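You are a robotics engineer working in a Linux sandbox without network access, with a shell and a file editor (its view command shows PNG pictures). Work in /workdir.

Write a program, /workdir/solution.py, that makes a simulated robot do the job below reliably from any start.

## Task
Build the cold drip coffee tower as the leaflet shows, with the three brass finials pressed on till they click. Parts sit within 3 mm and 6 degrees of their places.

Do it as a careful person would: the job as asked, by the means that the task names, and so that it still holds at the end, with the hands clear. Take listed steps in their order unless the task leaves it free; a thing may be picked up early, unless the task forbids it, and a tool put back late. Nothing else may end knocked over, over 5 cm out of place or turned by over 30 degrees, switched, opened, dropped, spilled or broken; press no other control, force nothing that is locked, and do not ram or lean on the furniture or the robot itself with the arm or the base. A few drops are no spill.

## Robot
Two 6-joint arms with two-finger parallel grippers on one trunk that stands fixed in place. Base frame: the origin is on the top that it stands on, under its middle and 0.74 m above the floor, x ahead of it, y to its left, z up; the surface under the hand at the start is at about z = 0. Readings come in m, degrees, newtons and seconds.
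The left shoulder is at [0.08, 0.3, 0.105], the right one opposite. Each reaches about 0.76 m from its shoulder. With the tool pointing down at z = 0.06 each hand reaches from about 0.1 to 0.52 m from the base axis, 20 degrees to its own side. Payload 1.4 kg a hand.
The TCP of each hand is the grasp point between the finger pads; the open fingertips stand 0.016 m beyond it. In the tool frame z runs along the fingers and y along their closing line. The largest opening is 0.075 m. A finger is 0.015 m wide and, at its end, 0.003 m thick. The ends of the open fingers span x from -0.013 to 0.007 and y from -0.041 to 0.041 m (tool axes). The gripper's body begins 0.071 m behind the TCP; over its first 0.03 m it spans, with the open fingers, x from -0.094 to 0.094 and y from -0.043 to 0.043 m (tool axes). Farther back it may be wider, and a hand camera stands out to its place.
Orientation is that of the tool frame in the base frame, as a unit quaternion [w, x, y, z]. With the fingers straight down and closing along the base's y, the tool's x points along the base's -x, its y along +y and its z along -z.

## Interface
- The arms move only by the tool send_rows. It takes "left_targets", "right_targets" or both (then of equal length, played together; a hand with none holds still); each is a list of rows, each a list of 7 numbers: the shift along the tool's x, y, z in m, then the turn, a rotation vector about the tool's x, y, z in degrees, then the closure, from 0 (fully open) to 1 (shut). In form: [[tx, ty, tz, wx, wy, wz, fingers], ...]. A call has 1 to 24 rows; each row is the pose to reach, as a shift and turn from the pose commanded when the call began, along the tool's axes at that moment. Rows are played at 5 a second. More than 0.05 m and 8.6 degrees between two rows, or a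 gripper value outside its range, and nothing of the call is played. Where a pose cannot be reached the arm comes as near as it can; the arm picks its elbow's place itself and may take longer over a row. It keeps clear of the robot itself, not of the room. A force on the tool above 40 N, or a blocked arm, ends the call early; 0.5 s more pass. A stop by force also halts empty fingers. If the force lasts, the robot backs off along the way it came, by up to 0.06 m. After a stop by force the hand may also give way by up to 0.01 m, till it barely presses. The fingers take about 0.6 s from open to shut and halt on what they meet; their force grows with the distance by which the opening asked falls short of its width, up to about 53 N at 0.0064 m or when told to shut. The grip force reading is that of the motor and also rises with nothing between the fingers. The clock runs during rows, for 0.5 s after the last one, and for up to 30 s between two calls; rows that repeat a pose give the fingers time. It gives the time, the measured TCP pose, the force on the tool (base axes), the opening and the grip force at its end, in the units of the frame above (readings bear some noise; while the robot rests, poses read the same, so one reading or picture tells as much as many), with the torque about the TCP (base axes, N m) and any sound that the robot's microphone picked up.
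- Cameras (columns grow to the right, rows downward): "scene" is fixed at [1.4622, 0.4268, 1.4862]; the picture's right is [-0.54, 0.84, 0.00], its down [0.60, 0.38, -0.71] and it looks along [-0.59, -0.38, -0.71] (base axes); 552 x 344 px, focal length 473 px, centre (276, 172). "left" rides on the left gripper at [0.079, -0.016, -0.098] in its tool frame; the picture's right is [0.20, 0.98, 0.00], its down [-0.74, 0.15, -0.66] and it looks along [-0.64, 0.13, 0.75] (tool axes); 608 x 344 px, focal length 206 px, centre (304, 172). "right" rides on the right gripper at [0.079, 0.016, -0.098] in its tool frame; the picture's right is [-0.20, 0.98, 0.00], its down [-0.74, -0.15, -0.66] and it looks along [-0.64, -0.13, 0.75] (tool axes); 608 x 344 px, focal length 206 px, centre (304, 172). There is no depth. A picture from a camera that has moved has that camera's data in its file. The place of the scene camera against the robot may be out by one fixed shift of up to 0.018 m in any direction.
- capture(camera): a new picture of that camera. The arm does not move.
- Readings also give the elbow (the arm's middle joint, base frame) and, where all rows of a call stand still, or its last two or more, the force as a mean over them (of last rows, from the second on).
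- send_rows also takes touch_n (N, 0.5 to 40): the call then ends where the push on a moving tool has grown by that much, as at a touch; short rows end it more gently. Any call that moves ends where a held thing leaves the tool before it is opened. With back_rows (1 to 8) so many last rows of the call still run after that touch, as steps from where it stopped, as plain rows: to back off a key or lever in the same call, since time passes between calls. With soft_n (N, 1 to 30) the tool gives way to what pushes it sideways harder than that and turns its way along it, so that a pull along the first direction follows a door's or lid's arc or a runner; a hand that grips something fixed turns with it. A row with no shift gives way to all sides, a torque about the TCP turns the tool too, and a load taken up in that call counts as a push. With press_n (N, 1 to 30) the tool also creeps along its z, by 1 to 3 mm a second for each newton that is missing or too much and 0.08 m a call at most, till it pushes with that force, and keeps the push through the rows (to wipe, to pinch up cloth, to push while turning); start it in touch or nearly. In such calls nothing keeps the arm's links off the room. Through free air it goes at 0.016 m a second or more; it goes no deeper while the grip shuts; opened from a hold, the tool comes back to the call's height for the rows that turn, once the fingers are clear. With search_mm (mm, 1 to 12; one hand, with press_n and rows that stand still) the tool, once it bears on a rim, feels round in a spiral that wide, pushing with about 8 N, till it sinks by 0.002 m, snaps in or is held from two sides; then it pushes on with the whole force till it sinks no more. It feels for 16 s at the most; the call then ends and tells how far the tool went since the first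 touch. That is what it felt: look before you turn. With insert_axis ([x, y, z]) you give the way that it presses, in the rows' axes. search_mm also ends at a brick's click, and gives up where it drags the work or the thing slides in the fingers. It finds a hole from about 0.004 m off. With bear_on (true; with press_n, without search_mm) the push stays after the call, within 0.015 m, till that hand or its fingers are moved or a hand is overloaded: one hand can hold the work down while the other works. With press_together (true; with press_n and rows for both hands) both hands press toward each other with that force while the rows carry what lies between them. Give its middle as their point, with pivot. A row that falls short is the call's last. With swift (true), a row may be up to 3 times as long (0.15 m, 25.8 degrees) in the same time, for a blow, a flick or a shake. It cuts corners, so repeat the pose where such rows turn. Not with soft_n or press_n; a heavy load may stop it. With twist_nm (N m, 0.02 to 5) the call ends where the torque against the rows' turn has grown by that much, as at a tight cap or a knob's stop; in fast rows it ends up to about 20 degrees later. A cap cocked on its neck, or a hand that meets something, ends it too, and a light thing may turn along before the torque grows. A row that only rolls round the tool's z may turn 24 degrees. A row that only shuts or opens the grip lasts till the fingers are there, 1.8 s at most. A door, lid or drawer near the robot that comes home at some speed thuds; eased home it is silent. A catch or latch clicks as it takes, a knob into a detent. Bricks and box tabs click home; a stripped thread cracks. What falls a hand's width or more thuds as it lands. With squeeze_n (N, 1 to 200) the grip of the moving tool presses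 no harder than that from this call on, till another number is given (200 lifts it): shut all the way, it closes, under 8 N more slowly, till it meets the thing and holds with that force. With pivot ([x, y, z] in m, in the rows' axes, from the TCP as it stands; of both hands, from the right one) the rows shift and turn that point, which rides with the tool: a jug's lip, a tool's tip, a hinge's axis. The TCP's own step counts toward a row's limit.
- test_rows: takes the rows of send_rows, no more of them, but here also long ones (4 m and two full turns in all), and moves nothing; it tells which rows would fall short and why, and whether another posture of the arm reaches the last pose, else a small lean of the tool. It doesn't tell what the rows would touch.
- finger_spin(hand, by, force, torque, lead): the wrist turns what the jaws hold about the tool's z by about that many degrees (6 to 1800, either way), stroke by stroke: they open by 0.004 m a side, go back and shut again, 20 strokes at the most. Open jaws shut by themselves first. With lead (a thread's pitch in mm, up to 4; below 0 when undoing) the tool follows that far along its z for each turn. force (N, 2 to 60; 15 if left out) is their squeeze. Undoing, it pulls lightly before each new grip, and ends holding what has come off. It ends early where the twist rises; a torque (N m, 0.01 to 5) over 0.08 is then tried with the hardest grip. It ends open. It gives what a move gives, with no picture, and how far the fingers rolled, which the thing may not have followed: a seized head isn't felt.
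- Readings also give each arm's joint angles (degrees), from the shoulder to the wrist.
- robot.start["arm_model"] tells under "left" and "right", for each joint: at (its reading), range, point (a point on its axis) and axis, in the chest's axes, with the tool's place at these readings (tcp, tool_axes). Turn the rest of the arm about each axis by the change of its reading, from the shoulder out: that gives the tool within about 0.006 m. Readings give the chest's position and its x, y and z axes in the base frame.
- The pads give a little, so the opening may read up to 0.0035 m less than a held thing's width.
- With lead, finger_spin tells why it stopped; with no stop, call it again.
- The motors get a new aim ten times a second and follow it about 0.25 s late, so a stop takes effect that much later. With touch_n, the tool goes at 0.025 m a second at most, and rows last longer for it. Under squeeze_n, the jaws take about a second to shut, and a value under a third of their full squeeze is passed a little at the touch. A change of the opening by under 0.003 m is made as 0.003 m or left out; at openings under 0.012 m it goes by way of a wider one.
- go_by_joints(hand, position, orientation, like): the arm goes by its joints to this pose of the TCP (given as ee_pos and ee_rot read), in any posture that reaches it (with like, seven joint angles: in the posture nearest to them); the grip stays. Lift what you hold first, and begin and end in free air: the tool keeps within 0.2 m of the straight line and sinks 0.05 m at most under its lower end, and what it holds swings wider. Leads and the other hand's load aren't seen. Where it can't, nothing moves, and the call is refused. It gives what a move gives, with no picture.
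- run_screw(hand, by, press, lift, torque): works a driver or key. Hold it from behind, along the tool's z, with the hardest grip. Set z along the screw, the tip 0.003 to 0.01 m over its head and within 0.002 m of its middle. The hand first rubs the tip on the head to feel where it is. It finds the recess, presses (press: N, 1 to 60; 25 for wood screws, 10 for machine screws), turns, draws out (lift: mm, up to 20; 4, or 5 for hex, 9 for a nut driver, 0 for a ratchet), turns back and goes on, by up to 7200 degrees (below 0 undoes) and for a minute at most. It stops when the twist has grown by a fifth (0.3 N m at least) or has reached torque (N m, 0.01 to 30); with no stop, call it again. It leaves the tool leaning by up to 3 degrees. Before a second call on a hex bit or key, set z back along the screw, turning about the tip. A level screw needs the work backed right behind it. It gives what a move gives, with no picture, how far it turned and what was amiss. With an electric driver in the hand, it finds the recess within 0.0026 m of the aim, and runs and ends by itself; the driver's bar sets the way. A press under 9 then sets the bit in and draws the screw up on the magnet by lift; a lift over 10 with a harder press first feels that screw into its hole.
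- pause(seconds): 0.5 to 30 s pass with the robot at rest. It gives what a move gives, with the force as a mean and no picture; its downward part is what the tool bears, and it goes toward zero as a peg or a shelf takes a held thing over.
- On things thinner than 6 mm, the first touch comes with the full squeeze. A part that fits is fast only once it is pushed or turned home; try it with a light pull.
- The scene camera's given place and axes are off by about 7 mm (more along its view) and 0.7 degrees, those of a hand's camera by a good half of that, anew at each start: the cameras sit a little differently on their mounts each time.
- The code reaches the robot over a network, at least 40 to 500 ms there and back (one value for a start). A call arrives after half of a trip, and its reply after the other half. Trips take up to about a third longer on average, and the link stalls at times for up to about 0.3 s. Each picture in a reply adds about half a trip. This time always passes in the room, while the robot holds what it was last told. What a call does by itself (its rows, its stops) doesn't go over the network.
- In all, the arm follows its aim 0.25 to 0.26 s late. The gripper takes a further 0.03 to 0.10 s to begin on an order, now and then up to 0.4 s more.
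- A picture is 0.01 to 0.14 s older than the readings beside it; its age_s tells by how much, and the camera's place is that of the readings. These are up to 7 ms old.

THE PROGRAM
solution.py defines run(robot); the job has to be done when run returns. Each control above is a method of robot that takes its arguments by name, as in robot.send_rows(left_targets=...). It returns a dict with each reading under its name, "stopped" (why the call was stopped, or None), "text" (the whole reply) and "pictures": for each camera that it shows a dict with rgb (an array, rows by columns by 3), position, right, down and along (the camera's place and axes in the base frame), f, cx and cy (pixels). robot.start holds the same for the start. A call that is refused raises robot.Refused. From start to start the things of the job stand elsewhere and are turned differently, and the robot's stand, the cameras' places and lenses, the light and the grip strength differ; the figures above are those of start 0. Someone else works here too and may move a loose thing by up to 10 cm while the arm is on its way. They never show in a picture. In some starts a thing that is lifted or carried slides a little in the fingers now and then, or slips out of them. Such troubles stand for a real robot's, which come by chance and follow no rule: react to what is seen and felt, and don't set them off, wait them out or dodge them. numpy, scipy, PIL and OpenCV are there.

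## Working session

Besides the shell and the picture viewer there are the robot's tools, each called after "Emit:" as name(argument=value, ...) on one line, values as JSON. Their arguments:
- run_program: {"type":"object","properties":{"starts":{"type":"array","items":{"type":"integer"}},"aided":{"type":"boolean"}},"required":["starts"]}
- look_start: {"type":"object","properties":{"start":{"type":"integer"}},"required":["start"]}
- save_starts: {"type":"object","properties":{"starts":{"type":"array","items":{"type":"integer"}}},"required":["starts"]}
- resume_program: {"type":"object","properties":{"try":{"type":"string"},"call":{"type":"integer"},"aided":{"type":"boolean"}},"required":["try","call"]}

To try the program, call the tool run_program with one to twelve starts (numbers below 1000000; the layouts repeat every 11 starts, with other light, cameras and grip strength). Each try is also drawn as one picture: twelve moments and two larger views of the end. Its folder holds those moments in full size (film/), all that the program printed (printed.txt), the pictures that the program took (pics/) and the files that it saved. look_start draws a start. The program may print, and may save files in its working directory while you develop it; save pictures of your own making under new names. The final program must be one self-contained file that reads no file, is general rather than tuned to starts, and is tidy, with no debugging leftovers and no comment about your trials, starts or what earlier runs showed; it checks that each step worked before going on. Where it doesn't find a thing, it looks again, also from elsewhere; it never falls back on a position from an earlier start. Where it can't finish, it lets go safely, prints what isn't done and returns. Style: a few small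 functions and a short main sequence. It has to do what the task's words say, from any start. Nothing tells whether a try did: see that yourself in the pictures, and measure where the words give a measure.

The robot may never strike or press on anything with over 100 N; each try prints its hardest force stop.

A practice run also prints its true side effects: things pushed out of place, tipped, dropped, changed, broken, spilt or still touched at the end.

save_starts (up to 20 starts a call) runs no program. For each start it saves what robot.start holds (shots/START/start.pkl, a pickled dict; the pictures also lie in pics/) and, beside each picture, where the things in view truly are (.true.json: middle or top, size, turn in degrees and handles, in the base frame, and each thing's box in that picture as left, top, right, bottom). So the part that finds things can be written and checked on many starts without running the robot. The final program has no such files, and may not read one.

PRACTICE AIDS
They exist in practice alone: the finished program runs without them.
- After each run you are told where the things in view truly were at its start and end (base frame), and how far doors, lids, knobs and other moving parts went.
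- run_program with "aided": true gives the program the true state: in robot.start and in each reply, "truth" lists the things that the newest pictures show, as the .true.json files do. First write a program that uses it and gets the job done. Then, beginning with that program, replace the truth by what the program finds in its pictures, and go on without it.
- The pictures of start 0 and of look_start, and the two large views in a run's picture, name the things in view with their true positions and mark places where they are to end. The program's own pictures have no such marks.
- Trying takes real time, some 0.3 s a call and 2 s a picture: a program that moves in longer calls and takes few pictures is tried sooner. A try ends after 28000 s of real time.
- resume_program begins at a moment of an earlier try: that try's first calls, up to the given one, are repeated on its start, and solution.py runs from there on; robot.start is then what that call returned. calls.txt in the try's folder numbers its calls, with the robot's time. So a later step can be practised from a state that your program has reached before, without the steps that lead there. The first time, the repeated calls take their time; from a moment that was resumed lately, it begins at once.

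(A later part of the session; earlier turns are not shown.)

```bash
cd /workdir; cat src/p1* src/p2*
```

```text
"""Builds the cold drip coffee tower with the right hand while the left hand's camera looks on.

The parts are known by their shapes. Their outlines are fitted to the hand cameras' pictures, and one
Kalman filter keeps the places of all parts together with the errors of the arms and cameras.
Lengths are in metres and angles in degrees unless a name or comment says otherwise.
"""
import collections
import contextlib
import functools
import itertools

import cv2
import numpy as np
from numpy.linalg import inv, norm
from scipy.spatial import ConvexHull
from scipy.spatial.transform import Rotation

MM = 0.001
RANDOM = np.random.default_rng(0)


class Trouble(Exception):
    """A step did not work."""


class Unreachable(Trouble):
    """The arm cannot get there, and has not moved."""


# ---------------------------------------------------------------- frames

def shift(x=0.0, y=0.0, z=0.0):
    """Shifted frame, or a stack of them."""
    frame = np.zeros(np.shape(x + y + z) + (4, 4)) + np.eye(4)
    frame[..., 0, 3], frame[..., 1, 3], frame[..., 2, 3] = x, y, z
    return frame


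def turn(axis, angle):
    """Frame, or stack of frames, turned about 'x', 'y' or 'z'."""
    i, j = {'x': (1, 2), 'y': (2, 0), 'z': (0, 1)}[axis]
    frame = np.zeros(np.shape(angle) + (4, 4)) + np.eye(4)
    frame[..., i, i] = frame[..., j, j] = np.cos(np.radians(angle))
    frame[..., j, i] = np.sin(np.radians(angle))
    frame[..., i, j] = -frame[..., j, i]
    return frame


def from_twist(twist):
    """Frame of a shift and a rotation vector in radians."""
    frame = shift(*twist[:3])
    frame[:3, :3] = cv2.Rodrigues(np.array(twist[3:], float))[0]
    return frame


def to_twist(frame):
    return np.r_[frame[:3, 3], Rotation.from_matrix(frame[:3, :3]).as_rotvec()]


def adjoint(frame):
    """Takes a small twist about a frame to the same twist about the origin."""
    matrix = np.kron(np.eye(2), frame[:3, :3])
    matrix[:3, 3:] = np.cross(frame[:3, 3], frame[:3, :3].T).T
    return matrix


def carry(frame, points):
    return points @ np.swapaxes(frame[..., :3, :3], -1, -2) + frame[..., None, :3, 3]


def unit(vectors):
    return vectors / (norm(vectors, axis=-1, keepdims=True) + 1e-12)


def lean(frame):
    """Angle between a frame's z axis and the vertical."""
    return np.degrees(np.arccos(np.clip(frame[2, 2], -1, 1)))


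def apart(frame, goal):
    """One length for how far a frame is shifted and turned from another."""
    off = inv(goal) @ frame
    return max(norm(off[:3, 3] * [1, 1, 0.7]), 0.04 * norm(to_twist(off)[3:]))


def spread(across, up, tilt, spin):
    """Standard deviations of a twist, from millimetres and degrees."""
    return np.r_[across * MM, across * MM, up * MM, np.radians([tilt, tilt, spin])]


def pointing(heading, tilt):
    """Tool tilted from straight down toward a heading, jaws level and the camera on the low side."""
    return turn('z', heading) @ turn('y', 180 - tilt)


# ---------------------------------------------------------------- kinematics

JOINTS = [('z', shift(0.06, -0.3, 0.105)), ('y', shift(x=0.02)), ('y', shift(z=0.264)),
          ('y', shift(-0.06, 0, 0.245)), ('x', shift(z=0.074)), ('y', shift())]
SHOULDER = JOINTS[0][1][:2, 3]
FLANGE = turn('x', -90) @ shift(0.044, 0, 0.1664)
LIMITS = np.array([[-148, -88, 2, -88, 12, -118], [173, 118, 175, 88, 168, 118]])
STIFFNESS = np.radians([80, 80, 80, 10, 10, 10])  # N m per degree
MIRROR = {'right': np.eye(4), 'left': np.diag([1.0, -1, 1, 1])}


def forward(hand, joints):
    """Frames of the six links and of the tool, for one posture or a stack of them."""
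    frames = [np.eye(4)]
    for (axis, offset), angle in zip(JOINTS, np.moveaxis(joints, -1, 0)):
        frames.append(frames[-1] @ offset @ turn(axis, angle))
    return [MIRROR[hand] @ frame @ MIRROR[hand] for frame in frames[1:] + [frames[-1] @ FLANGE]]


def inverse(hand, tool):
    """Elbow-up joint angles for a tool frame or a stack of them; NaN where there are none."""
    wrist = inv(JOINTS[0][1]) @ MIRROR[hand] @ tool @ MIRROR[hand] @ inv(FLANGE)
    heading = np.degrees(np.arctan2(wrist[..., 1, 3], wrist[..., 0, 3]))
    wrist = turn('z', -heading) @ wrist
    pitch = (np.arctan2(wrist[..., 0, 1], wrist[..., 2, 1]) + np.pi / 2) % (2 * np.pi) - np.pi / 2
    out = wrist[..., 0, 3] - 0.02 - 0.074 * np.sin(pitch)
    up = wrist[..., 2, 3] - 0.074 * np.cos(pitch)
    upper, fore = 0.264, np.hypot(0.06, 0.245)
    cosine = (out ** 2 + up ** 2 - upper ** 2 - fore ** 2) / (2 * upper * fore)
    bend = np.arccos(np.where(abs(cosine) < 0.98, cosine, np.nan))
    shoulder = np.arctan2(out, up) - np.arctan2(fore * np.sin(bend), upper + fore * np.cos(bend))
    elbow = bend + np.arctan2(0.06, 0.245)
    return np.degrees(np.stack([np.radians(heading), shoulder, elbow, pitch - shoulder - elbow,
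                                np.arccos(np.clip(wrist[..., 1, 1], -1, 1)),
                                np.arctan2(wrist[..., 1, 0], -wrist[..., 1, 2])], -1))


def overhang(joints):
    """How far the wrist stands out from the shoulder's axis."""
    upper, fore, wrist = np.radians(np.moveaxis(np.cumsum(joints[..., 1:4], axis=-1), -1, 0))
    return 0.02 + 0.264 * np.sin(upper) + 0.245 * np.sin(fore) - 0.06 * np.cos(fore) + 0.074 * np.sin(wrist)


def joint_twists(hand, frames):
    """The twist about the origin that one radian of each joint gives the tool, as columns."""
    axes = np.array([frame[:3, 'xyz'.index(axis)] * (1 if axis == 'y' else MIRROR[hand][1, 1])
                     for (axis, _), frame in zip(JOINTS, frames)])
    return np.c_[np.cross([frame[:3, 3] for frame in frames[:6]], axes), axes].T


def gravity_torques(hand, joints):
    frames = forward(hand, joints)
    twists, at = joint_twists(hand, frames), [frame[:3, 3] for frame in frames]
    masses = [(2, 1.4, (at[1] + at[2]) / 2), (3, 1.0, (at[2] + at[3]) / 2), (4, 0.85, at[4]),
              (6, 0.8, (frames[6] @ [-0.04, 0, -0.1, 1])[:3])]
    return sum((np.arange(6) < moved_by) * (np.array([0, 0, -1, -y, x, 0]) @ twists) * 9.81 * mass
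               for moved_by, mass, (x, y, _) in masses)


# ---------------------------------------------------------------- shapes

class Piece:
    """A convex solid of one material."""

    def __init__(self, material, points):
        hull = ConvexHull(points)
        self.material, self.facets, self.corners = material, hull.equations, points[hull.vertices]
        self.planes = self.facets[np.unique(self.facets.round(6), axis=0, return_index=True)[1]]
        self.triangles = points[hull.simplices]
        self.middle = (points.min(0) + points.max(0)) / 2
        self.radius = norm(points - self.middle, axis=1).max()
        self.thickness = max((-(self.corners @ self.planes[:, :3].T + self.planes[:, 3]).min(0)).min(), 0.002)
        facet, corner = np.nonzero(hull.neighbors > np.arange(len(self.facets))[:, None])
        self.sides = np.stack([facet, hull.neighbors[facet, corner]])
        self.ends = np.stack([points[hull.simplices[facet, (corner + k) % 3]] for k in (1, 2)])

    def outline(self, eye):
        """Ends of the edges that bound the piece as seen from the eye, and a point inside each."""
        facing = self.facets @ np.r_[eye, 1] > 0
        start, end = self.ends[:, facing[self.sides[0]] != facing[self.sides[1]]]
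        return start, end, self.corners.mean(0) + 0 * start

    def entry(self, eye, rays):
        """How far along each unit ray the piece is met; infinity where it is missed."""
        depth = np.full(len(rays), np.inf)
        along = rays @ (self.middle - eye)
        near = (along > -self.radius) & (norm(self.middle - eye) ** 2 - along ** 2 < self.radius ** 2)
        if near.any():
            rate = rays[near] @ self.planes[:, :3].T + 1e-12
            cut = -(self.planes @ np.r_[eye, 1]) / rate
            enter, leave = np.where(rate < 0, cut, 0).max(1), np.where(rate > 0, cut, np.inf).min(1)
            depth[near] = np.where((0 < enter) & (enter < leave), enter, np.inf)
        return depth

    def scatter(self, count):
        return (RANDOM.dirichlet(np.ones(3), (len(self.triangles), count // len(self.triangles) + 1))
                @ self.triangles).reshape(-1, 3)

    def distance(self, points):
        """Never more than the distance of each point from the piece; below zero inside."""
        return (points @ self.planes[:, :3].T + self.planes[:, 3]).max(-1)


class Rim:
    """The edge of a round hole in a top face, with the material outside it."""

    def __init__(self, material, radius, z, x=0.0, y=0.0, thickness=0.006):
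        self.material, self.thickness, self.middle = material, thickness, np.array([x, y, z])
        self.corners = ring(radius, z) + [x, y, 0]

    def outline(self, eye):
        start = self.corners if unit(eye - self.middle)[2] > 0.25 else self.corners[:0]
        return start, np.roll(start, 1, 0), 2 * start - self.middle


class Shape:
    """Convex pieces, the rims of their holes, and dots all over their surface."""

    def __init__(self, pieces, rims=(), spacing=0.008):
        self.pieces, self.rims = pieces, list(rims)
        self.corners = np.concatenate([piece.corners for piece in pieces])
        self.low, self.high = self.corners.min(0), self.corners.max(0)
        self.middle = (self.low + self.high) / 2
        self.radius = norm(self.corners - self.middle, axis=1).max()
        shares = np.linspace(0, 1, 30)[:, None, None]
        dots = [self.corners] + [(piece.ends[0] + shares * (piece.ends[1] - piece.ends[0])).reshape(-1, 3)
                                 for piece in pieces]
        dots = np.concatenate(dots + [piece.scatter(3000) for piece in pieces])
        self.dots = dots[np.unique((dots - self.low) // spacing, axis=0, return_index=True)[1]]

    def box_distance(self, points):
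        return norm(np.maximum(abs(points - self.middle) - (self.high - self.low) / 2, 0), axis=-1)

    def distance(self, points, reach=0.03):
        """Never more than the distance of each point from the shape; rough beyond the reach, below zero inside."""
        distance = self.box_distance(points)
        near = distance < reach
        if near.any():
            exact = np.min([piece.distance(points[near]) for piece in self.pieces], axis=0)
            distance[near] = np.where(distance[near] > 0, np.maximum(exact, distance[near]), exact)
        return distance


def ring(radius, z, sides=32):
    angles = np.arange(sides) * 2 * np.pi / sides
    return np.c_[radius * np.cos(angles), radius * np.sin(angles), np.full(sides, z)]


def lathe(material, *profile):
    """A turned piece from (radius, height) pairs in millimetres."""
    sides = 32 if max(radius for radius, _ in profile) > 12 else 20
    return Piece(material, np.concatenate([ring(radius, z, sides) for radius, z in profile]) * MM)


def block(material, *boxes):
    """The hull of boxes, each given as ranges of x, y and z in millimetres."""
    return Piece(material, np.array([c for box in boxes for c in itertools.product(*box)], float) * MM)


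def plate(corner, middle, *layers):
    """A rounded triangle with a hole in each corner and a wide one in the middle, in layers of material and heights."""
    arcs = [hole @ turn('z', angle) @ shift(x=corner) for hole in HOLES for angle in range(-60, 61, 24)]
    pieces = [Piece(material, np.array([[*arc[:2, 3], z] for arc in arcs for z in heights])) for material, *heights in layers]
    top = layers[-1][-1]
    return Shape(pieces, [Rim('walnut', 0.0058, top, *hole[:2, 3]) for hole in HOLES] + [Rim('walnut', middle, top)])


@functools.lru_cache(maxsize=None)
def jaws(opening):
    """Both fingers in the tool's frame."""
    pieces = []
    for side in (-1, 1):
        tip, neck, shoulder, root = [(x, side * (opening / 2 / MM + np.array(y)), (z,)) for x, y, z in FINGER]
        pieces += [block('hand', tip, neck), block('hand', neck, shoulder, root)]
    return Shape(pieces, spacing=0.007)


def limb(*balls):
    """The hull of balls, each given as x, y, z and radius in millimetres."""
    sphere = unit(np.array([c for c in itertools.product((-1, 0, 1), repeat=3) if any(c)], float))
    return Piece('hand', np.concatenate([np.array(ball[:3]) + ball[3] * sphere for ball in balls]) * MM)


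def hinge(half_width, *discs):
    """The hull of level cylinders, each given as x, z and radius in millimetres."""
    return Piece('hand', np.concatenate([ring(radius, y, 12)[:, [0, 2, 1]] + [x, 0, z]
                                         for x, z, radius in discs for y in (-half_width, half_width)]) * MM)


FINGER = [((-4.3, 6.3), (0, 3), 16), ((-22.7, 6.1), (0, 6.3), -6.5), ((-53, 6.3), (4.3, 22.9), -47.5),
          ((-72.2, 5), (4.5, 24.5), -54.4)]
HOLES = [turn('z', angle) @ shift(x=0.067) for angle in (0, 120, 240)]
SHAPES = {
    'base': plate(0.0277, 0.042, ('rubber', 0, 0.006), ('walnut', 0.006, 0.024)),
    'shelf': plate(0.0215, 0.0205, ('walnut', 0, 0.012)),
    'rack': Shape([block('oak', ((-99, 99), (-73, 73), (0, 22)))]),
    'leaflet': Shape([block('paper', ((-1, 0), (-208, 208), (0,)), ((-145, -144), (-208, 208), (269,))),
                      block('faint', ((-195, -5), (-204, 204), (0,)), ((-148,), (-204, 204), (262,)))], spacing=0.03),
    'drip dish': Shape([lathe('faint', (40.5, 0), (40.5, 15.5)), lathe('steel', (40.5, 15.5), (40.5, 16))]),
    'carafe': Shape([lathe('glass', (31, 0), (35, 4.5), (35, 54.7), (22.7, 77.6)),
                     lathe('glass', (22.7, 77.6), (22.9, 88))]),
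    'funnel': Shape([lathe('faint', (15.5, 0), (19, 8.2)), lathe('white', (26, 8.2), (26, 24))]),
    'pale post': Shape([lathe('brass', (5, 0), (5, 14)), lathe('oak', (9, 14), (9, 139)),
                        lathe('brass', (5, 139), (5, 162), (3, 165))]),
    'coffee cylinder': Shape([lathe('glass', (19.5, 0), (19.5, 20)), lathe('glass', (28, 20), (28, 95))]),
    'filter': Shape([lathe('faint', (24.5, 0), (24.5, 4)), lathe('steel', (24.5, 4), (24.5, 4.5)),
                     lathe('faint', (2, 4.5), (2, 48.5)), lathe('black', (6, 48.5), (6, 62))]),
    'spreader': Shape([lathe('faint', (23, 0), (24.3, 5.6)), lathe('red', (28, 5.6), (28, 19))]),
    'dark post': Shape([lathe('ebony', (9, 0), (9, 115)), lathe('brass', (5, 115), (5, 134), (3, 137))]),
    'finial': Shape([lathe('brass', (9.7, 0), (10.5, 18), (9.4, 22), (5.5, 26), (2, 27.2))]),
    'globe': Shape([lathe('glass', (19.6, 0), (19.6, 16)),
                    lathe('glass', (22, 16), (32.5, 24), (38.9, 34), (41.5, 47.7), (40, 58), (36.1, 70), (24.2, 84.7)),
                    lathe('glass', (24.2, 84.7), (24.3, 98))]),
    'lid': Shape([lathe('black', (20, 0), (21.8, 2), (21.8, 6)), lathe('black', (27, 6), (27, 17))],
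                 [Rim('black', 0.004, 0.017)]),
    'needle': Shape([lathe('steel', (0.5, 0), (2.9, 7), (2.9, 104)), lathe('brass', (9.6, 104), (9.6, 119), (5, 122))]),
}
# The right arm's links, each with the number of the frame that it rides on.
LINKS = [
    (1, Shape([hinge(46, (0, 0, 36), (0, 264, 36))], spacing=0.02)),
    (2, Shape([hinge(50, (0, 0, 38), (-72, 0, 22), (-60, 20, 30)), hinge(40, (-60, 20, 32), (-60, 245, 35))], spacing=0.015)),
    (3, Shape([limb((0, 0, 0, 44), (-60, 0, 74, 44)), limb((-60, 0, 74, 40), (0, 0, 74, 40))], spacing=0.02)),
    (6, Shape([block('hand', ((-92, 4), (-62, 62), (-88, -56))), limb((-44, 0, -100, 34), (-44, 0, -170, 34))],
              spacing=0.012)),
    (6, Shape([limb((87, 18, -107, 21)), limb((87, 18, -112, 9), (-15, 0, -125, 12))], spacing=0.01)),
]
POLE = Shape([lathe('hand', (52, 0), (52, 65)), lathe('hand', (24, 65), (24, 900))], spacing=0.1)
STAND = Shape([block('hand', ((22, 102), (-402, -198), (0, 8))), limb((60, -300, 0, 52), (60, -300, 100, 56))],
              spacing=0.1)
```

```bash
cd /workdir; cat src/p3* src/p4*
```

```text
# ---------------------------------------------------------------- what is believed

class Belief:
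    """Mean and covariance of everything that is estimated. As a parent of things it stands for the room."""

    def __init__(self, size=250):
        self.mean, self.cov, self.used = np.zeros(size), np.zeros((size, size)), 0
        self.pose, self.jacobian = np.eye(4), np.zeros((6, size))

    def claim(self, sigma):
        slot = slice(self.used, self.used + len(sigma))
        self.used = slot.stop
        self.forget(slot, sigma)
        return slot

    def forget(self, slot, sigma, keep=0.0):
        """Keeps a share of the entries' values and lets them relax toward the given spread."""
        keep = keep + np.zeros(len(sigma))
        self.mean[slot] *= keep
        self.cov[slot] *= keep[:, None]
        self.cov[:, slot] *= keep
        self.loosen(slot, sigma * np.sqrt(1 - keep ** 2))

    def loosen(self, slot, sigma):
        self.cov[slot, slot] += np.diag(np.square(sigma))

    @contextlib.contextmanager
    def trial(self):
        """What is learnt within is dropped afterwards."""
        mean, cov = self.mean.copy(), self.cov.copy()
        yield
        self.mean, self.cov = mean, cov

    def measure(self, effect, miss, sigma):
        gain = self.cov @ effect.T @ inv(effect @ self.cov @ effect.T + np.eye(len(miss)) * sigma ** 2)
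        self.mean, self.cov = self.mean + gain @ miss, self.cov - gain @ effect @ self.cov


class Thing:
    """A rigid thing that rides on its parent, off by an estimated twist. It has no parent until it is found."""

    def __init__(self, belief, kind):
        self.belief, self.kind, self.shape = belief, kind, SHAPES.get(kind)
        self.slot, self.parent, self.built = belief.claim(np.zeros(6)), None, None
        self.hints = []  # poses that it has had before it was taken or lost

    def put(self, parent, pose, sigma, pivot=None):
        """Starts the estimate afresh. The spread is taken about the pivot, an upright frame by default."""
        pivot = shift(*pose[:3, 3]) if pivot is None else pivot
        self.parent, self.pivot, self.rest = parent, inv(parent.pose) @ pivot, inv(pivot) @ pose
        self.belief.forget(self.slot, sigma)

    def loosen(self, sigma):
        self.belief.loosen(self.slot, sigma)

    def loosen_along(self, step):
        step = np.r_[step @ (self.parent.pose @ self.pivot)[:3, :3], 0, 0, 0]
        self.belief.cov[self.slot, self.slot] += np.outer(step, step)

    def lose(self):
        self.hints, self.parent = [self.pose] + self.hints[-1:], None

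    @property
    def root(self):
        return self.parent.root if isinstance(self.parent, Thing) else self

    @property
    def known(self):
        return self.root.parent is not None

    @property
    def anchor(self):
        return self.parent.pose @ self.pivot @ from_twist(self.belief.mean[self.slot])

    @property
    def pose(self):
        """Where it is or, while it is lost, where it was last."""
        return self.anchor @ self.rest if self.parent else self.hints[0]

    @property
    def middle(self):
        return carry(self.pose, self.shape.middle[None])[0]

    @property
    def jacobian(self):
        """The thing's twist about the origin for a change in each entry of the belief."""
        jacobian, axes = self.parent.jacobian.copy(), self.parent.pose @ self.pivot
        axes[:3, 3] = self.anchor[:3, 3]
        jacobian[:, self.slot] = adjoint(axes)
        return jacobian


class Mast:
    """The bearer of the fixed camera."""
    RANGE = 3.0

    def __init__(self, belief, picture):
        self.camera, self.lens, self.table_colour = Thing(belief, 'camera'), belief.claim([0.009, 1.0, 1.0]), None
        pose = np.r_[np.transpose([picture[key] for key in ('right', 'down', 'along', 'position')]), [[0, 0, 0, 1]]]
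        self.camera.put(belief, pose, spread(11, 11, 0.5, 0.5))


class Arm:
    """An arm whose tool is truly off its readings: as if each joint had a fixed error, a sag and some play,
    and the stand were shifted so as to make up for these in the starting posture."""
    RANGE = 0.45  # up to here its camera is trusted in a search
    OFFSET = np.array([0, 0, 0.5, 2.5, 0, 0])
    FIXED = np.r_[0.5, 0.8, 1.0, 2.8, 0.8, 1.6,  0, 0.1, 0.2, 0.5, 1.0, 0.1,  0, 0.3, 0, 0.1, 0.5, 0.3]
    PLAY = np.array([0.35, 0.3, 0.25, 0.3, 0.45, 0.45])
    MOUNT = shift(0.079, 0.016, -0.098) @ turn('z', 101.54) @ turn('x', -41.03)

    def __init__(self, belief, hand, reply):
        self.belief, self.hand, self.joints, self.cached = belief, hand, None, (None, None)
        self.errors = belief.claim(np.r_[self.FIXED, self.PLAY])
        self.stand = belief.claim(spread(20, 12, 0.6, 0))
        self.lens = belief.claim([0.009, 1.0, 1.0])
        self.camera, self.fingers = Thing(belief, 'camera'), Thing(belief, 'fingers')
        self.read(reply)
        belief.measure((adjoint(shift(*-self.pose[:3, 3])) @ self.jacobian)[:3],
                       (forward(hand, self.joints)[6] - self.pose)[:3, 3], 0.002)
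        self.camera.put(self, self.pose @ MIRROR[hand] @ self.MOUNT @ np.diag([MIRROR[hand][1, 1], 1, 1, 1]),
                        spread(3.5, 3.5, 0.4, 0.4))
        self.fingers.put(self, self.pose, np.zeros(6))
        self.command, self.closure, self.way = self.joints, 0.0, np.zeros(6)
        self.table_colour, self.load = None, None

    def read(self, reply):
        joints = np.array(reply[self.hand + '_joint angles'])[[0, 1, 3, 4, 5, 6]]
        if self.joints is not None:
            travel = abs(joints - self.joints)
            self.belief.forget(slice(self.errors.stop - 6, self.errors.stop), self.PLAY,
                               np.exp(-travel / 8 - 0.06 * (travel.max() > 0.15)))
        self.reply, self.joints, self.opening = reply, joints, reply[self.hand + '_opening']
        self.terms, self.fingers.shape = self.error_terms(joints), jaws(round(self.opening, 4))

    def loosen(self, times):
        self.belief.loosen(self.errors, times * 0.1 * np.r_[self.FIXED, self.PLAY])
        self.belief.loosen(self.stand, times * spread(1, 0.6, 0.06, 0.03))

    def error_terms(self, joints):
        load = gravity_torques(self.hand, joints)
        return np.hstack([np.diag(term) for term in (np.ones(6), load, np.tanh(load / 0.1), np.ones(6))])

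    def reading_for(self, joints):
        """What the joints will read when they truly stand at these angles."""
        terms = self.error_terms(joints - self.true_joints + self.joints)
        terms[:, -6:] *= np.exp(-abs(joints - self.true_joints) / 8)
        return joints - self.OFFSET - terms @ self.belief.mean[self.errors]

    @property
    def true_joints(self):
        return self.joints + self.OFFSET + self.terms @ self.belief.mean[self.errors]

    @property
    def base(self):
        return shift(0.005, 0, -0.002) @ turn('y', -0.6) @ from_twist(self.belief.mean[self.stand])

    def frames(self, joints):
        base = self.base
        return [base @ frame for frame in forward(self.hand, joints)]

    def reach(self, tool):
        """True joint angles for a tool frame or a stack of them; NaN where there are none."""
        return inverse(self.hand, inv(self.base) @ tool)

    def headroom(self, joints):
        """How many degrees each joint of true postures keeps from its limits, both as read and as it really stands."""
        readings, real = joints - self.true_joints + self.joints, self.physical(joints)
        room = [readings - LIMITS[0], LIMITS[1] - readings, real - LIMITS[0] + 2, LIMITS[1] + 2 - real]
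        return np.nan_to_num(np.min(room, axis=0), nan=-90)

    def relieved(self, tools, pivots):
        """Tool frames, tipped up about pivot frames as far as the arm's reach or the limit of the wrist's pitch demands."""
        for _ in range(5):
            joints = self.reach(tools)
            excess = np.maximum(2.5 - self.headroom(joints)[..., 3], 0) * (joints[..., 3] > 0) + 5 * np.isnan(joints[..., 3])
            about = shift(*np.moveaxis(pivots[..., :3, 3], -1, 0)) @ turn('z', joints[..., 0] * MIRROR[self.hand][1, 1])
            tools = about @ turn('y', -0.55 * excess) @ inv(about) @ tools
        return tools

    @property
    def links(self):
        key = np.r_[self.true_joints, self.belief.mean[self.stand]].tobytes()
        if key != self.cached[0]:
            self.cached = key, self.frames(self.true_joints)
        return self.cached[1]

    @property
    def pose(self):
        return self.links[-1]

    @property
    def jacobian(self):
        jacobian = self.belief.jacobian.copy()
        jacobian[:, self.errors] = np.radians(joint_twists(self.hand, self.links)) @ self.terms
        jacobian[:, self.stand] = np.eye(6)
        return jacobian

    def physical(self, joints):
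        """The angles that the links really take, on the unshifted stand, to bring the tool where it is believed."""
        real = inverse(self.hand, self.frames(joints)[6])
        return np.where((abs(real - joints) < 45).all(-1, keepdims=True), real, joints)

    def bodies(self, real, carried=()):
        """Shapes and frames of the links at their real angles, and of things that ride on the tool."""
        frames = forward(self.hand, real)
        return ([(shape, frames[number] @ MIRROR[self.hand]) for number, shape in LINKS]
                + [(shape, frames[6] @ grip) for shape, grip in carried])

    def camera_at(self, tools):
        return tools @ inv(self.pose) @ self.camera.pose


# ---------------------------------------------------------------- seeing

# Mean and spread of log(red / green), log(blue / green) and log(brightness), each against the table's.
COLOURS = {
    'faint': ((0, 0, 0), (0.04, 0.04, 0.35)),
    'walnut': ((0.38, -0.32, -0.3), (0.07, 0.09, 0.45)),
    'oak': ((0.33, -0.47, -0.25), (0.06, 0.09, 0.45)),
    'ebony': ((0.32, -0.32, -1.35), (0.09, 0.13, 0.35)),
    'brass': ((0.38, -1.05, -0.6), (0.13, 0.33, 0.65)),
    'red': ((0.9, -0.15, -0.5), (0.25, 0.15, 0.5)),
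    'white': ((0.12, -0.15, 0.25), (0.05, 0.06, 0.3)),
    'paper': ((0.135, -0.155, 0.45), (0.025, 0.025, 0.13)),
    'steel': ((0.10, -0.08, 0.0), (0.05, 0.06, 0.6)),
    'black': ((0.09, -0.06, -1.0), (0.07, 0.07, 0.55)),
    'rubber': ((0.04, 0.02, -1.4), (0.08, 0.08, 0.45)),
    'hand': ((0.11, -0.09, -1.1), (0.08, 0.08, 0.5)),
    'glass': ((-0.05, -0.07, -0.1), (0.06, 0.07, 0.35)),
}
MATERIALS = list(COLOURS)
SHADES, SHADE_SPREADS = np.array(list(COLOURS.values())).transpose(1, 0, 2)
GLASS, FAINT, BRASS, STEEL = map(MATERIALS.index, ('glass', 'faint', 'brass', 'steel'))


def sample(image, pixels):
    """Interpolated values of an image at any array of (column, row) places."""
    flat = pixels.reshape(-1, 2).astype(np.float32)
    grid = np.pad(flat, ((0, -len(flat) % 512 + 512), (0, 0))).reshape(-1, 512, 2)
    values = cv2.remap(image, grid, None, cv2.INTER_LINEAR, borderMode=cv2.BORDER_REPLICATE)
    return values.reshape(-1, 3)[:len(flat)].reshape(pixels.shape[:-1] + (3,))


def likeness(colour, material):
    return 1 / (1 + (np.square((colour - SHADES[material]) / SHADE_SPREADS[material]) @ np.full(3, 1 / 6)) ** 2)


def tint(colour):
    """Grows with each layer of glass in front of a colour; about 0 for the bare table."""
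    return 0.21 - np.hypot(colour[..., 0] + 0.12, colour[..., 1] + 0.17)


def support(inner, outer, material):
    """From 0 to 1, how well two colours pass for a material's edge and whatever lies beyond it."""
    step = np.square(inner - outer) @ np.array([0.06, 0.06, 0.15]) ** -2
    step = np.where(material == GLASS, np.square(np.maximum(tint(inner) - tint(outer), 0) / 0.02), step)
    facet = (material == BRASS) * np.clip((-0.55 - outer[..., 1]) / 0.2, 0, 1)  # brass on both sides
    return step / (1 + step) * np.where(material == GLASS, 1, likeness(inner, material)) * (1 - facet)


class View:
    """A picture from a hand's camera. It holds while the arms stand, or are recalled, as they were then."""

    def __init__(self, scene, arm, picture):
        self.scene, self.arm, self.belief, self.picture = scene, arm, scene.belief, picture
        self.rgb = cv2.GaussianBlur(picture['rgb'].astype(np.float32), (0, 0), 0.7)
        self.readings = {each: each.reply for each in scene.arms.values()}
        self.size = np.array(self.rgb.shape[1::-1])
        if arm.table_colour is None:
            arm.table_colour = self.table_colour()
        logs = np.log((self.rgb + 8) / (arm.table_colour + 8)).astype(np.float32)
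        self.colour = np.dstack([logs[..., 0] - logs[..., 1], logs[..., 2] - logs[..., 1], logs.mean(-1)])

    def recall(self):
        for arm, reply in self.readings.items():
            arm.read(reply)
        return self

    def table_colour(self):
        pixels, depth = self.project(np.mgrid[0.1:0.5:0.01, -0.6:0.4:0.01, 0:1].reshape(3, -1).T)
        rgb = sample(self.rgb, pixels[self.within(pixels, depth)])
        return np.median(rgb[(rgb[:, 2] > 1.08 * rgb[:, 0]) & (rgb[:, 2] > 70)], axis=0)

    @property
    def lens(self):
        zoom, *off = self.belief.mean[self.arm.lens]
        return self.picture['f'] * (1 + zoom), np.array([self.picture['cx'], self.picture['cy']]) - 0.5 + off

    def project(self, points):
        focal, centre = self.lens
        local = carry(inv(self.arm.camera.pose), points)
        return centre + focal * local[..., :2] / np.maximum(local[..., 2:], 1e-3), local[..., 2]

    def within(self, pixels, depth, border=4):
        inside = abs(pixels - (self.size - 1) / 2) < (self.size - 1) / 2 - border
        return (depth > 0.02) & inside[..., 0] & inside[..., 1]

    def hits(self, pixels, solids):
        """For each piece that some pixel's ray meets: its owner, the piece and the distances."""
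        (focal, centre), camera = self.lens, self.arm.camera.pose
        rays = unit(np.c_[(pixels - centre) / focal, np.ones(len(pixels))])
        for owner, shape, pose in solids:
            seen_from = inv(pose) @ camera
            eye, local = seen_from[:3, 3], rays @ seen_from[:3, :3].T
            if (local @ (shape.middle - eye)).max() ** 2 > norm(shape.middle - eye) ** 2 - shape.radius ** 2:
                for piece in shape.pieces:
                    yield owner, piece, piece.entry(eye, local)

    def contour(self, thing, spacing=3.5):
        """Points on the thing's visible outline: place, pixel, outward normal, material, room inside."""
        pose, camera, focal = thing.pose, self.arm.camera.pose, self.lens[0]
        eye, found = (inv(pose) @ camera)[:3, 3], []
        for number, part in enumerate(thing.shape.pieces + thing.shape.rims):
            start, end, inside = part.outline(eye)
            lengths = focal * norm(unit(start - eye) - unit(end - eye), axis=1)
            places = np.arange(spacing / 2, lengths.sum(), spacing)
            edge = np.searchsorted(lengths.cumsum(), places)
            points = end[edge] + (start - end)[edge] * ((lengths.cumsum()[edge] - places) / lengths[edge])[:, None]
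            normals = np.cross(start - eye, end - eye)[edge]
            normals *= np.sign((normals * (eye - inside[edge])).sum(1, keepdims=True))
            found.append(np.c_[points, normals, np.tile([MATERIALS.index(part.material), part.thickness, number],
                                                        (len(edge), 1))])
        found = np.concatenate(found)
        points = carry(pose, found[:, :3])
        pixels, depth = self.project(points)
        normals = unit((found[:, 3:6] @ pose[:3, :3].T @ camera[:3, :3])[:, :2])
        material, room = found[:, 6].astype(int), found[:, 7] * focal / np.maximum(depth, 0.02) / 2
        keep = self.within(pixels, depth) & (material != FAINT)
        if keep.any():
            keep[keep] = self.unhidden(thing, found[keep, 8], material[keep], pixels[keep], normals[keep],
                                       norm(points[keep] - camera[:3, 3], axis=1))
        return points[keep], pixels[keep], normals[keep], material[keep], room[keep]

    def unhidden(self, thing, number, material, pixels, normals, distance):
        """Leaves out what is covered, and edges that have their own material beyond them."""
        probes = np.concatenate([pixels + step * normals for step in (0, -3, 3)])
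        keep, on_rim = np.ones(len(pixels), bool), number >= len(thing.shape.pieces)
        for owner, piece, depth in self.hits(probes, self.scene.solids()):
            at, inside, beyond = depth.reshape(3, -1)
            own = owner is thing and number == thing.shape.pieces.index(piece)
            blends = (material == MATERIALS.index(piece.material)) & ~on_rim & np.isfinite(beyond)
            covers = (at < distance - 0.0007) | (np.minimum(inside, beyond) < distance - 0.012)
            keep &= own | ~(blends | covers & (piece.material != 'glass' or (material == GLASS) & (owner is not thing)))
        return keep

    def unknowns(self, thing):
        """Independent ways, one standard deviation each, in which the belief may be wrong about this sight."""
        apart = adjoint(inv(thing.anchor)) @ (thing.jacobian - self.arm.camera.jacobian)
        effect = np.r_[apart * np.r_[1, 1, 1, 0.1, 0.1, 0.1][:, None], np.eye(len(self.belief.mean))[self.arm.lens] * MM]
        variance, axes = np.linalg.eigh(effect @ self.belief.cov @ effect.T)
        keep = variance > 1e-13
        return self.belief.cov @ effect.T @ axes[:, keep] / np.sqrt(variance[keep])

    def motion(self, thing, points, ways):
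        """How far each point's pixel moves for each of the ways."""
        camera, focal = self.arm.camera.pose, self.lens[0]
        twists = adjoint(inv(camera)) @ (thing.jacobian - self.arm.camera.jacobian) @ ways
        local = carry(inv(camera), points)
        speed = twists[:3] + np.cross(twists[3:].T, local[:, None]).transpose(0, 2, 1)
        slope, lens = (local[:, :2] / local[:, 2:])[..., None], ways[self.arm.lens]
        return focal * ((speed[:, :2] - slope * speed[:, 2:]) / local[:, 2:, None] + slope * lens[0]) + lens[1:]

    def backing(self, pixels, normals, material, room, reach):
        inner = sample(self.colour, pixels - np.clip(room, 0.5, reach)[:, None] * normals)
        return support(inner, sample(self.colour, pixels + reach * normals), material)

    def rough_fit(self, thing, ways):
        """Searches the ways by random trials of shrinking spread for the best backed outline."""
        points, pixels, normals, material, room = self.contour(thing)
        pick = RANDOM.permutation(len(points))[:110]
        motion = self.motion(thing, points[pick], ways)
        variance, axes = np.linalg.eigh(np.einsum('nik,nil->kl', motion, motion) / len(pick))
        scale, axes = np.sqrt(variance[variance > 0.4]), axes[:, variance > 0.4]
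        if not len(scale):
            return np.zeros(ways.shape[1])
        count = int(np.clip(60 * np.prod(1 + scale / 2), 150, 5000))
        trials = RANDOM.normal(size=(count, len(scale))) * RANDOM.uniform(0.5, 1.7, (count, 1))
        for reach in [np.clip(scale.max() * share, 2, 6) for share in (0.5, 0.35, 0.2)] + [2, 1.5]:
            moved = pixels[pick] + (motion @ axes @ trials.T).transpose(2, 0, 1)
            backing = self.backing(moved, normals[pick], material[pick], room[pick], reach).mean(1)
            best = trials[np.argsort(np.square(trials).sum(1) / 2 - backing * min(len(points), 150) * 0.7)[:25]]
            jitter = RANDOM.normal(size=(300, len(scale))) * np.minimum(reach * 0.35 / scale, 0.5)
            trials = np.r_[best, np.tile(best, (12, 1)) + jitter]
        return axes @ best[0]

    def edges(self, pixels, normals, material, room, reach):
        """Offset of the likeliest edge along each normal, to a fraction of a pixel, and its backing."""
        steps = np.arange(-reach, reach + 0.01, 0.5)
        line = pixels + steps[:, None, None] * normals
        backing = self.backing(line, normals, material, room, 2)
        contrast = sample(self.rgb, line - np.clip(room, 0.5, 2)[:, None] * normals) - sample(self.rgb, line + 2 * normals)
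        slope = ((sample(self.rgb, line - normals / 2) - sample(self.rgb, line + normals / 2)) * unit(contrast)).sum(-1)
        best = (backing * np.sqrt(np.maximum(slope, 0)) * np.exp(-0.3 * (steps[:, None] / reach) ** 2)).argmax(0)
        each, near = np.arange(len(best)), np.arange(-1.5, 1.51, 0.25)
        line = pixels + (steps[best] + near[:, None])[..., None] * normals
        slope = ((sample(self.rgb, line - normals / 2) - sample(self.rgb, line + normals / 2))
                 * contrast[best, each]).sum(-1)
        slope = np.maximum(slope - 0.5 * slope.max(0), 0) + 1e-9
        return steps[best] + near @ slope / slope.sum(0), backing[best, each]

    def fit(self, thing, need=0.45):
        """Fits the thing's outline and returns the share of it that was found, or NaN if it is out of sight.

        A far-fetched fit counts for less. The belief takes the result only if the share is as high as needed.
        """
        if len(self.contour(thing)[0]) < 5:
            return np.nan
        belief, prior, ways = self.belief, self.belief.mean.copy(), self.unknowns(thing)
        state, share = np.r_[self.rough_fit(thing, ways), 0], 0.0
        for reach, width in ((3, 1.2), (2, 0.7), (1.5, 0.5)):
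            belief.mean = prior + ways @ state[:-1]
            points, pixels, normals, material, room = self.contour(thing)
            if len(points) < 4:
                share = 0.0
                break
            offset, backing = self.edges(pixels, normals, material, room, reach)
            rows = np.c_[np.einsum('ni,nik->nk', normals, self.motion(thing, points, ways)), np.full(len(points), 0.25)]
            wanted = offset + rows[:, :-1] @ state[:-1]
            for _ in range(4):
                miss = wanted - rows @ state
                weight = backing ** 2 / (1 + (miss / width) ** 2) / (0.35 ** 2 * (1 + len(points) / 30))
                certainty = np.eye(len(state)) + rows.T @ (rows * weight[:, None])
                state = np.linalg.solve(certainty, rows.T @ (weight * wanted))
            found = (abs(wanted - rows @ state) < 0.8) & (backing > 0.35)
            share = np.average(found, weights=1 - 0.7 * (material == STEEL)) * min(len(found) / 10, 1)
            share /= max(state[:-1] @ state[:-1] / 22, 1)
        belief.mean = prior
        if share >= need:
            belief.mean = prior + ways @ state[:-1]
            belief.cov -= ways @ (np.eye(len(state)) - inv(certainty))[:-1, :-1] @ ways.T
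        return share
```

```bash
cd /workdir; cat src/p5* src/p6*
```

```text
# ---------------------------------------------------------------- planning

KEEP_OUT = 0.032  # the arms refuse to come closer than this to the robot's other parts
LEVER = np.array([7, 7, 6, 4, 3, 2]) * MM  # about how far a degree of each joint moves the hand
# What stands on the table, in groups that are sought together; and what stands in the rack, and where.
INVENTORY = [['base', 'shelf', 'shelf'], ['rack', 'leaflet'], ['drip dish', 'funnel', 'filter', 'spreader', 'lid'],
             ['carafe', 'coffee cylinder', 'globe']]
STOCK = [(kind, shift(x, y, z)) for kind, y, z in (('dark post', 0, 0.022), ('pale post', 0.05, 0.008), ('finial', -0.05, 0.022))
         for x in (-0.026, 0.024, 0.074)] + [('needle', shift(-0.074, 0, 0.004))]


class Scene:
    def __init__(self, robot):
        self.robot, self.belief, self.site = robot, Belief(), None
        self.ground = []  # places that are known to be on the table
        self.clicks = self.knocks = 0
        self.arms = {hand: Arm(self.belief, hand, robot.start) for hand in MIRROR}
        self.mast = Mast(self.belief, robot.start['pictures']['scene'])
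        self.safe_height = 0.27  # above all that may stand where it is not believed to
        self.things = [Thing(self.belief, kind) for kinds in INVENTORY for kind in kinds]
        rack, = self.every('rack')
        rack.put(self.belief, np.eye(4), np.zeros(6))
        for kind, offset in STOCK:
            self.things.append(Thing(self.belief, kind))
            self.things[-1].put(rack, offset, spread(1.5, 1, 1, 0))
        rack.parent = None

    def every(self, *kinds):
        return [thing for thing in self.things if thing.kind in kinds]

    def gap(self, thing, poses):
        """How far a thing would keep from all others in a pose, or in each of a stack of them."""
        return np.min([other.shape.distance(carry(inv(other.pose) @ poses, thing.shape.dots)).min(-1)
                       for other in self.things if other.known and other is not thing], axis=0)

    def solids(self):
        """Owner, shape and pose of all that is known to stand in the room."""
        solids = [(thing, thing.shape, thing.pose) for thing in self.things if thing.known]
        for arm in self.arms.values():
            solids += [(arm, shape, pose) for shape, pose in arm.bodies(arm.physical(arm.true_joints)) + [(STAND, MIRROR[arm.hand])]]
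            solids.append((arm.fingers, arm.fingers.shape, arm.pose))
        return solids + [(None, POLE, np.eye(4))]


class Space:
    """The room as one arm meets it. What its tool carries may come as close as it likes to the things touched.

    What rides on a lost thing is avoided where it was last.
    """

    def __init__(self, scene, arm, touched=(), carried=None, expected=()):
        held = [(thing.shape, inv(arm.pose) @ thing.pose) for thing in (arm.fingers, arm.load) if thing]
        astray = [thing for thing in scene.things if not thing.known and thing.parent and thing.root.hints]
        self.arm, self.carried, self.safe_height = arm, carried or held, 0.2 if astray else scene.safe_height
        solids = [solid for solid in scene.solids() if solid[0] not in (arm, arm.fingers, arm.load or arm)]
        solids += [(thing, thing.shape, thing.pose) for thing in astray] + [(None, shape, pose) for shape, pose in expected]
        self.owners, self.touched = [owner for owner, _, _ in solids], touched
        self.obstacles = [(shape, inv(pose)) for _, shape, pose in solids]
        self.balls = np.array([[*carry(pose, shape.middle[None])[0], shape.radius] for _, shape, pose in solids])
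        self.robot = np.array([owner not in scene.things for owner in self.owners])
        self.untouched = np.array([owner not in touched for owner in self.owners])

    def nearest(self, shape, pose, gap, which, more=()):
        """Lowers the gap, for a stack of poses of a shape, to its distance from some of the obstacles."""
        middle = carry(pose, shape.middle[None])
        near = (norm(middle - self.balls[:, :3], axis=2) < self.balls[:, 3] + shape.radius + gap[:, None]).any(0)
        for solid, into in [*itertools.compress(self.obstacles, near & which), *more]:
            close = solid.box_distance(carry(into, middle)[:, 0]) < shape.radius + np.maximum(gap, 0)
            if close.any():
                dots = carry((into @ pose)[close], shape.dots)
                gap[close] = np.minimum(gap[close], solid.distance(dots, np.maximum(gap[close, None], 1e-6)).min(1))
        return gap

    def gaps(self, joints):
        """For a stack of postures: the gap to the nearest thing (0.03 at most), and that to the table.

        The wrist also keeps away from the shoulder's axis, where the arm would swing round.
        """
        arm, real = self.arm, self.arm.physical(joints)
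        bodies = arm.bodies(real, self.carried)
        gap = np.minimum(np.minimum(overhang(real), overhang(joints)) - 0.025, 0.03)
        for shape, pose in arm.bodies(real - arm.true_joints + arm.joints, self.carried):
            gap = self.nearest(shape, pose, gap + KEEP_OUT, self.robot) - KEEP_OUT
        own = [(STAND, MIRROR[arm.hand]), (bodies[0][0], inv(bodies[0][1]))]
        for number, (shape, pose) in enumerate(bodies):
            gap = self.nearest(shape, pose, gap, ~self.robot & (self.untouched | (number < len(LINKS))), own * (number > 1))
        return gap, np.min([carry(pose, shape.corners)[..., 2].min(1) for shape, pose in bodies[1:]], axis=0)

    def ease(self, tools):
        """How easily rows of tool frames are reached: 1 or more is ample, below 0 is impossible."""
        joints = self.arm.reach(tools)
        ease = np.fmin(self.arm.headroom(joints).min(-1) / 2.5, (overhang(joints) - 0.02) / 0.06).min(1)
        if (ease > 0).any():
            gap, height = self.gaps(joints[ease > 0].reshape(-1, 6))
            least = np.minimum(gap, np.where(height > 0.001, np.inf, height - 0.001)).reshape(-1, tools.shape[1]).min(1)
            ease[ease > 0] = np.minimum(ease[ease > 0], least / 0.015)
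        return np.minimum(ease, 1) + 0.1 * np.minimum(ease, 2)

    def open_view(self, eye, target, spare, unless=()):
        """Whether nothing but the things named stands between the eye and what lies within spare of the target."""
        line = np.linspace(eye, target + unit(eye - target) * spare, 40)
        near = (norm(line[:, None] - self.balls[:, :3], axis=2) < self.balls[:, 3]).any(0)
        near &= [owner not in unless for owner in self.owners]
        return all(solid.distance(carry(into, line)).min() > 0.004
                   for solid, into in itertools.compress(self.obstacles, near))


def off_centre(cameras, target):
    """How far a point lies from the part of the picture that the fingers leave free; 1 is that part's border."""
    right, down, ahead = np.einsum('ni,nij->jn', unit(target - cameras[:, :3, 3]), cameras[:, :3, :3])
    return np.hypot(right / 0.75, (down + 0.33) / 0.28) + 9 * (ahead < 0)


def between(start, end, step):
    return np.linspace(start, end, 2 + int(norm((end - start) * LEVER) / step))


def route(space, start, goal):
    """Postures to pass through, well clear of things and, away from the ends, above all loose parts."""
    ends = np.array([start, goal])
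    (end_gaps, end_heights), end_places = space.gaps(ends), space.arm.frames(ends)[6][:, :2, 3]

    def free_part(line):
        gap, height = space.gaps(line)
        away = norm((line[:, None] - ends) * LEVER, axis=2)
        aside = norm(space.arm.frames(line)[6][:, None, :2, 3] - end_places, axis=2)
        free = ((gap > np.minimum(0.027 * care, (end_gaps + 0.2 * care * away).min(1) - 0.001))
                & (height > np.minimum(space.safe_height, (end_heights + 0.7 * care * aside).min(1) - 0.003)))
        return line[:len(line) if free.all() else free.argmin()]

    def passable(first, last):
        line = between(first, last, 0.015)
        return len(free_part(line[1::4])) == len(line[1::4]) and len(free_part(line)) == len(line)

    for care in (1, 0.6, 0.3):
        path = [start, goal] if passable(start, goal) else grow_trees(free_part, ends)
        if path:
            break
    else:
        raise Unreachable('no free way for the arm')
    for _ in range(40 * (len(path) > 2)):
        first, last = np.sort(RANDOM.choice(len(path) - 1, 2, replace=len(path) < 3))
        cut = [path[i] + (path[i + 1] - path[i]) * np.clip(RANDOM.uniform(-0.4, 1.4), 0, 1) for i in (first, last)]
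        if first < last and passable(*cut):
            path = path[:first + 1] + cut + path[last + 1:]
            path = path[:1] + [joints for before, joints in zip(path, path[1:]) if norm(joints - before) > 1e-6]
    return path


def grow_trees(free_part, ends):
    """Grows a random tree from each end until the two meet; each node is the path that leads to it."""
    low = np.maximum(ends.min(0) - [35, 50, 60, 40, 25, 25], LIMITS[0] + 8)
    high = np.minimum(ends.max(0) + [35, 15, 25, 30, 25, 25], LIMITS[1] - 5)
    trees = [[[ends[0]]], [[ends[1]]]]
    for attempt in range(250):
        aim = RANDOM.uniform(low, high)
        for side, length in ((attempt % 2, 12), (1 - attempt % 2, None)):
            nearest = min(trees[side], key=lambda path: norm((path[-1] - aim) * LEVER))
            line = between(nearest[-1], aim, 0.015)[1:]
            reached = free_part(line[:length])
            if not len(reached):
                break
            trees[side].append(nearest + [reached[-1]])
            if length is None and len(reached) == len(line):
                return trees[0][-1] + trees[1][-1][-2::-1]
            aim = reached[-1]
    return None


def viewpoint(space, target, distance, slope, across=None, spare=0.05, unless=()):
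    """A posture from which the camera sees the target from about that far and at about that slope.

    The line of sight is square to the direction across, if one is given.
    """
    arm, found = space.arm, []
    low, high = np.array([[-120, -70, 25, -70, 28, -105], [150 if arm.hand == 'right' else 105, 70, 155, 84, 152, 105]])

    def seeing(joints):
        tools = arm.frames(joints)[6]
        cameras = arm.camera_at(tools)
        sight, astray = target - cameras[:, :3, 3], off_centre(cameras, target)
        cost = (2 * abs(np.log(norm(sight, axis=1) / distance)) + astray ** 2
                + abs(np.degrees(np.arcsin(-unit(sight)[:, 2])) - slope) / 25
                + 0.6 * norm((joints - arm.true_joints) * LEVER, axis=1))
        if across is not None:
            cost += 1.5 * (unit(sight[:, :2]) @ unit(across[:2])) ** 2
        order = np.argsort(cost)
        order = order[((astray < 0.9) & (np.minimum(tools[:, 2, 3], cameras[:, 2, 3] - 0.02) > space.safe_height))[order]]
        for first in range(0, min(len(order), 900), 60):
            some = order[first:first + 60]
            gap, height = space.gaps(joints[some])
            for index in some[(gap >= 0.025) & (height > space.safe_height) & (arm.headroom(joints[some]).min(1) > 1)]:
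                if space.open_view(cameras[index, :3, 3], target, spare, unless):
                    yield joints[index]

    for scatter in (None, 14, 9, 5):
        trials = RANDOM.choice(found, 4000) + RANDOM.normal(0, scatter, (4000, 6)) if found else RANDOM.uniform(low, high, (30000, 6))
        found = list(itertools.islice(seeing(np.clip([*found, *trials], low, high)), 12))
    if not found:
        raise Unreachable('no place to look from')
    return found[0]


# ---------------------------------------------------------------- moving

BACKLASH = np.array([0.17, 0.32, 0.36, 0.28, 0.2, 0.18])  # command that friction swallows when a joint reverses
FULL_OPENING = 0.075
PARKED = np.array([-20, -25, 65, 78, 90, 0])


def row_length(joints):
    """The steps between postures, each as a share of the longest row that is used."""
    tools = forward('right', joints)[6]
    spin = np.degrees(Rotation.from_matrix((inv(tools[:-1]) @ tools[1:])[:, :3, :3]).magnitude())
    return np.maximum.reduce([norm(np.diff(tools[:, :3, 3], axis=0), axis=1) / 0.045, spin / 7.5,
                              abs(np.diff(joints, axis=0)).max(1) / 11])


def send(scene, arm, commands):
    """Plays a list of joint commands as rows, and raises if the arm is stopped or cannot follow."""
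    line = np.array([arm.command, *commands])
    line = np.concatenate([np.linspace(start, end, 2 + int(length))[1:]
                           for start, end, length in zip(line, line[1:], row_length(line))])
    for batch in np.split(line, range(24, len(line), 24)):
        twists = map(to_twist, inv(forward(arm.hand, arm.command)[6]) @ forward(arm.hand, batch)[6])
        rows = [[*twist[:3].tolist(), *np.degrees(twist[3:]).tolist(), arm.closure] for twist in twists]
        reply = scene.robot.send_rows(**{arm.hand + '_targets': rows})
        for step in np.diff([arm.command, *batch], axis=0):
            arm.way = np.where(abs(step) > 0.02, np.sign(step), arm.way)
        for each in scene.arms.values():
            each.read(reply)
        halted = reply['stopped'] or 'out of reach' in reply['text'] and 'the arm fell short'
        arm.command = arm.joints if halted else batch[-1]
        scene.clicks += any(sound in str(reply.get('heard')) for sound in ('snap', 'click'))
        scene.knocks += any(cause in str(reply['stopped']) for cause in ('blocked', 'force'))
        if arm.load and arm.opening < 0.5 * arm.width:
            arm.load.lose()
            arm.load, halted = None, 'the part has slipped out of the fingers'
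        if halted:
            raise Trouble(halted)
    return reply


def travel(scene, arm, goal):
    """Takes the arm to a posture by a free way, slowly near both ends."""
    path = route(Space(scene, arm), arm.true_joints, goal)
    fine = np.concatenate([between(start, end, 0.002)[1:] for start, end in zip(path, path[1:])])
    step = row_length(np.array([path[0], *fine]))
    pace = np.minimum(0.22 + 0.3 * np.minimum(step.cumsum(), step.sum() - step.cumsum()), 0.8)
    rows = np.flatnonzero(np.diff(np.floor((step / pace).cumsum())))
    lag = arm.command - arm.joints - arm.way * BACKLASH / 2
    arm.loosen(1)
    send(scene, arm, [arm.reading_for(fine[row]) + lag * (1 - row / len(fine)) for row in [*rows, len(fine) - 1]])


def park(scene, arm):
    """Folds the arm up high, turned to where it is clear of things."""
    postures = PARKED + np.outer([0, -25, 25, -50, 50], np.eye(6)[0])
    travel(scene, arm, postures[Space(scene, arm).gaps(postures)[0].argmax()])


def glide(scene, arm, tool, pace=0.008):
    """Moves the tool straight to a frame near by, allowing for the joints' friction."""
    twist = to_twist(inv(arm.pose) @ tool)
    count = 1 + int(max(norm(twist[:3]), 0.15 * norm(twist[3:])) / pace)
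    line = arm.reach(np.array([arm.pose @ from_twist(twist * (row + 1) / count) for row in range(count)]))
    if np.isnan(line).any() or abs(np.diff([arm.true_joints, *line], axis=0)).max() > 25:
        raise Unreachable('out of reach')
    change = line - arm.true_joints
    reverses = (abs(change[-1]) > 0.12) & (np.sign(change[-1]) != arm.way)
    commands = arm.command + change + reverses * np.sign(change[-1]) * BACKLASH
    return send(scene, arm, np.clip(commands, LIMITS[0] + 0.1, LIMITS[1] - 0.1))


def settle(scene, arm, thing, goal, within, pace=0.008):
    """Glides until the fingers, or the thing that they hold, are believed to stand in the goal frame; returns the rest."""
    for glides_left in (3, 2, 1, 0):
        hold = inv(thing.pose) @ arm.pose
        tool = arm.relieved(goal @ hold, goal)
        rest = apart(thing.pose, tool @ inv(hold))
        if rest < within or not glides_left:
            return rest
        if norm(glide(scene, arm, tool, pace)[arm.hand + '_ft_force']) > 20:
            push(scene, arm, goal[:3, 3], np.zeros(3))
            raise Trouble('something is in the way')


def yielding(arm, joints, point, force):
    """How many degrees each soft joint gives as the tool presses on a point with this force."""
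    return np.r_[force, np.cross(point, force)] @ joint_twists(arm.hand, arm.frames(joints)) / STIFFNESS


def push(scene, arm, point, force):
    """Sets the command so far beyond the readings that the tool presses on a point with this force."""
    command = np.clip(arm.joints + yielding(arm, arm.true_joints, point, force), LIMITS[0] + 0.1, LIMITS[1] - 0.1)
    return send(scene, arm, np.linspace(arm.command, command, 3 + int(abs(command - arm.command).max() / 2))[1:])


def set_jaws(scene, arm, opening):
    arm.closure = float(np.clip(1 - opening / FULL_OPENING, 0, 1))
    send(scene, arm, [arm.command] * 2)


def look(scene, arm):
    return View(scene, arm, scene.robot.capture(camera=arm.hand)['pictures'][arm.hand])
```

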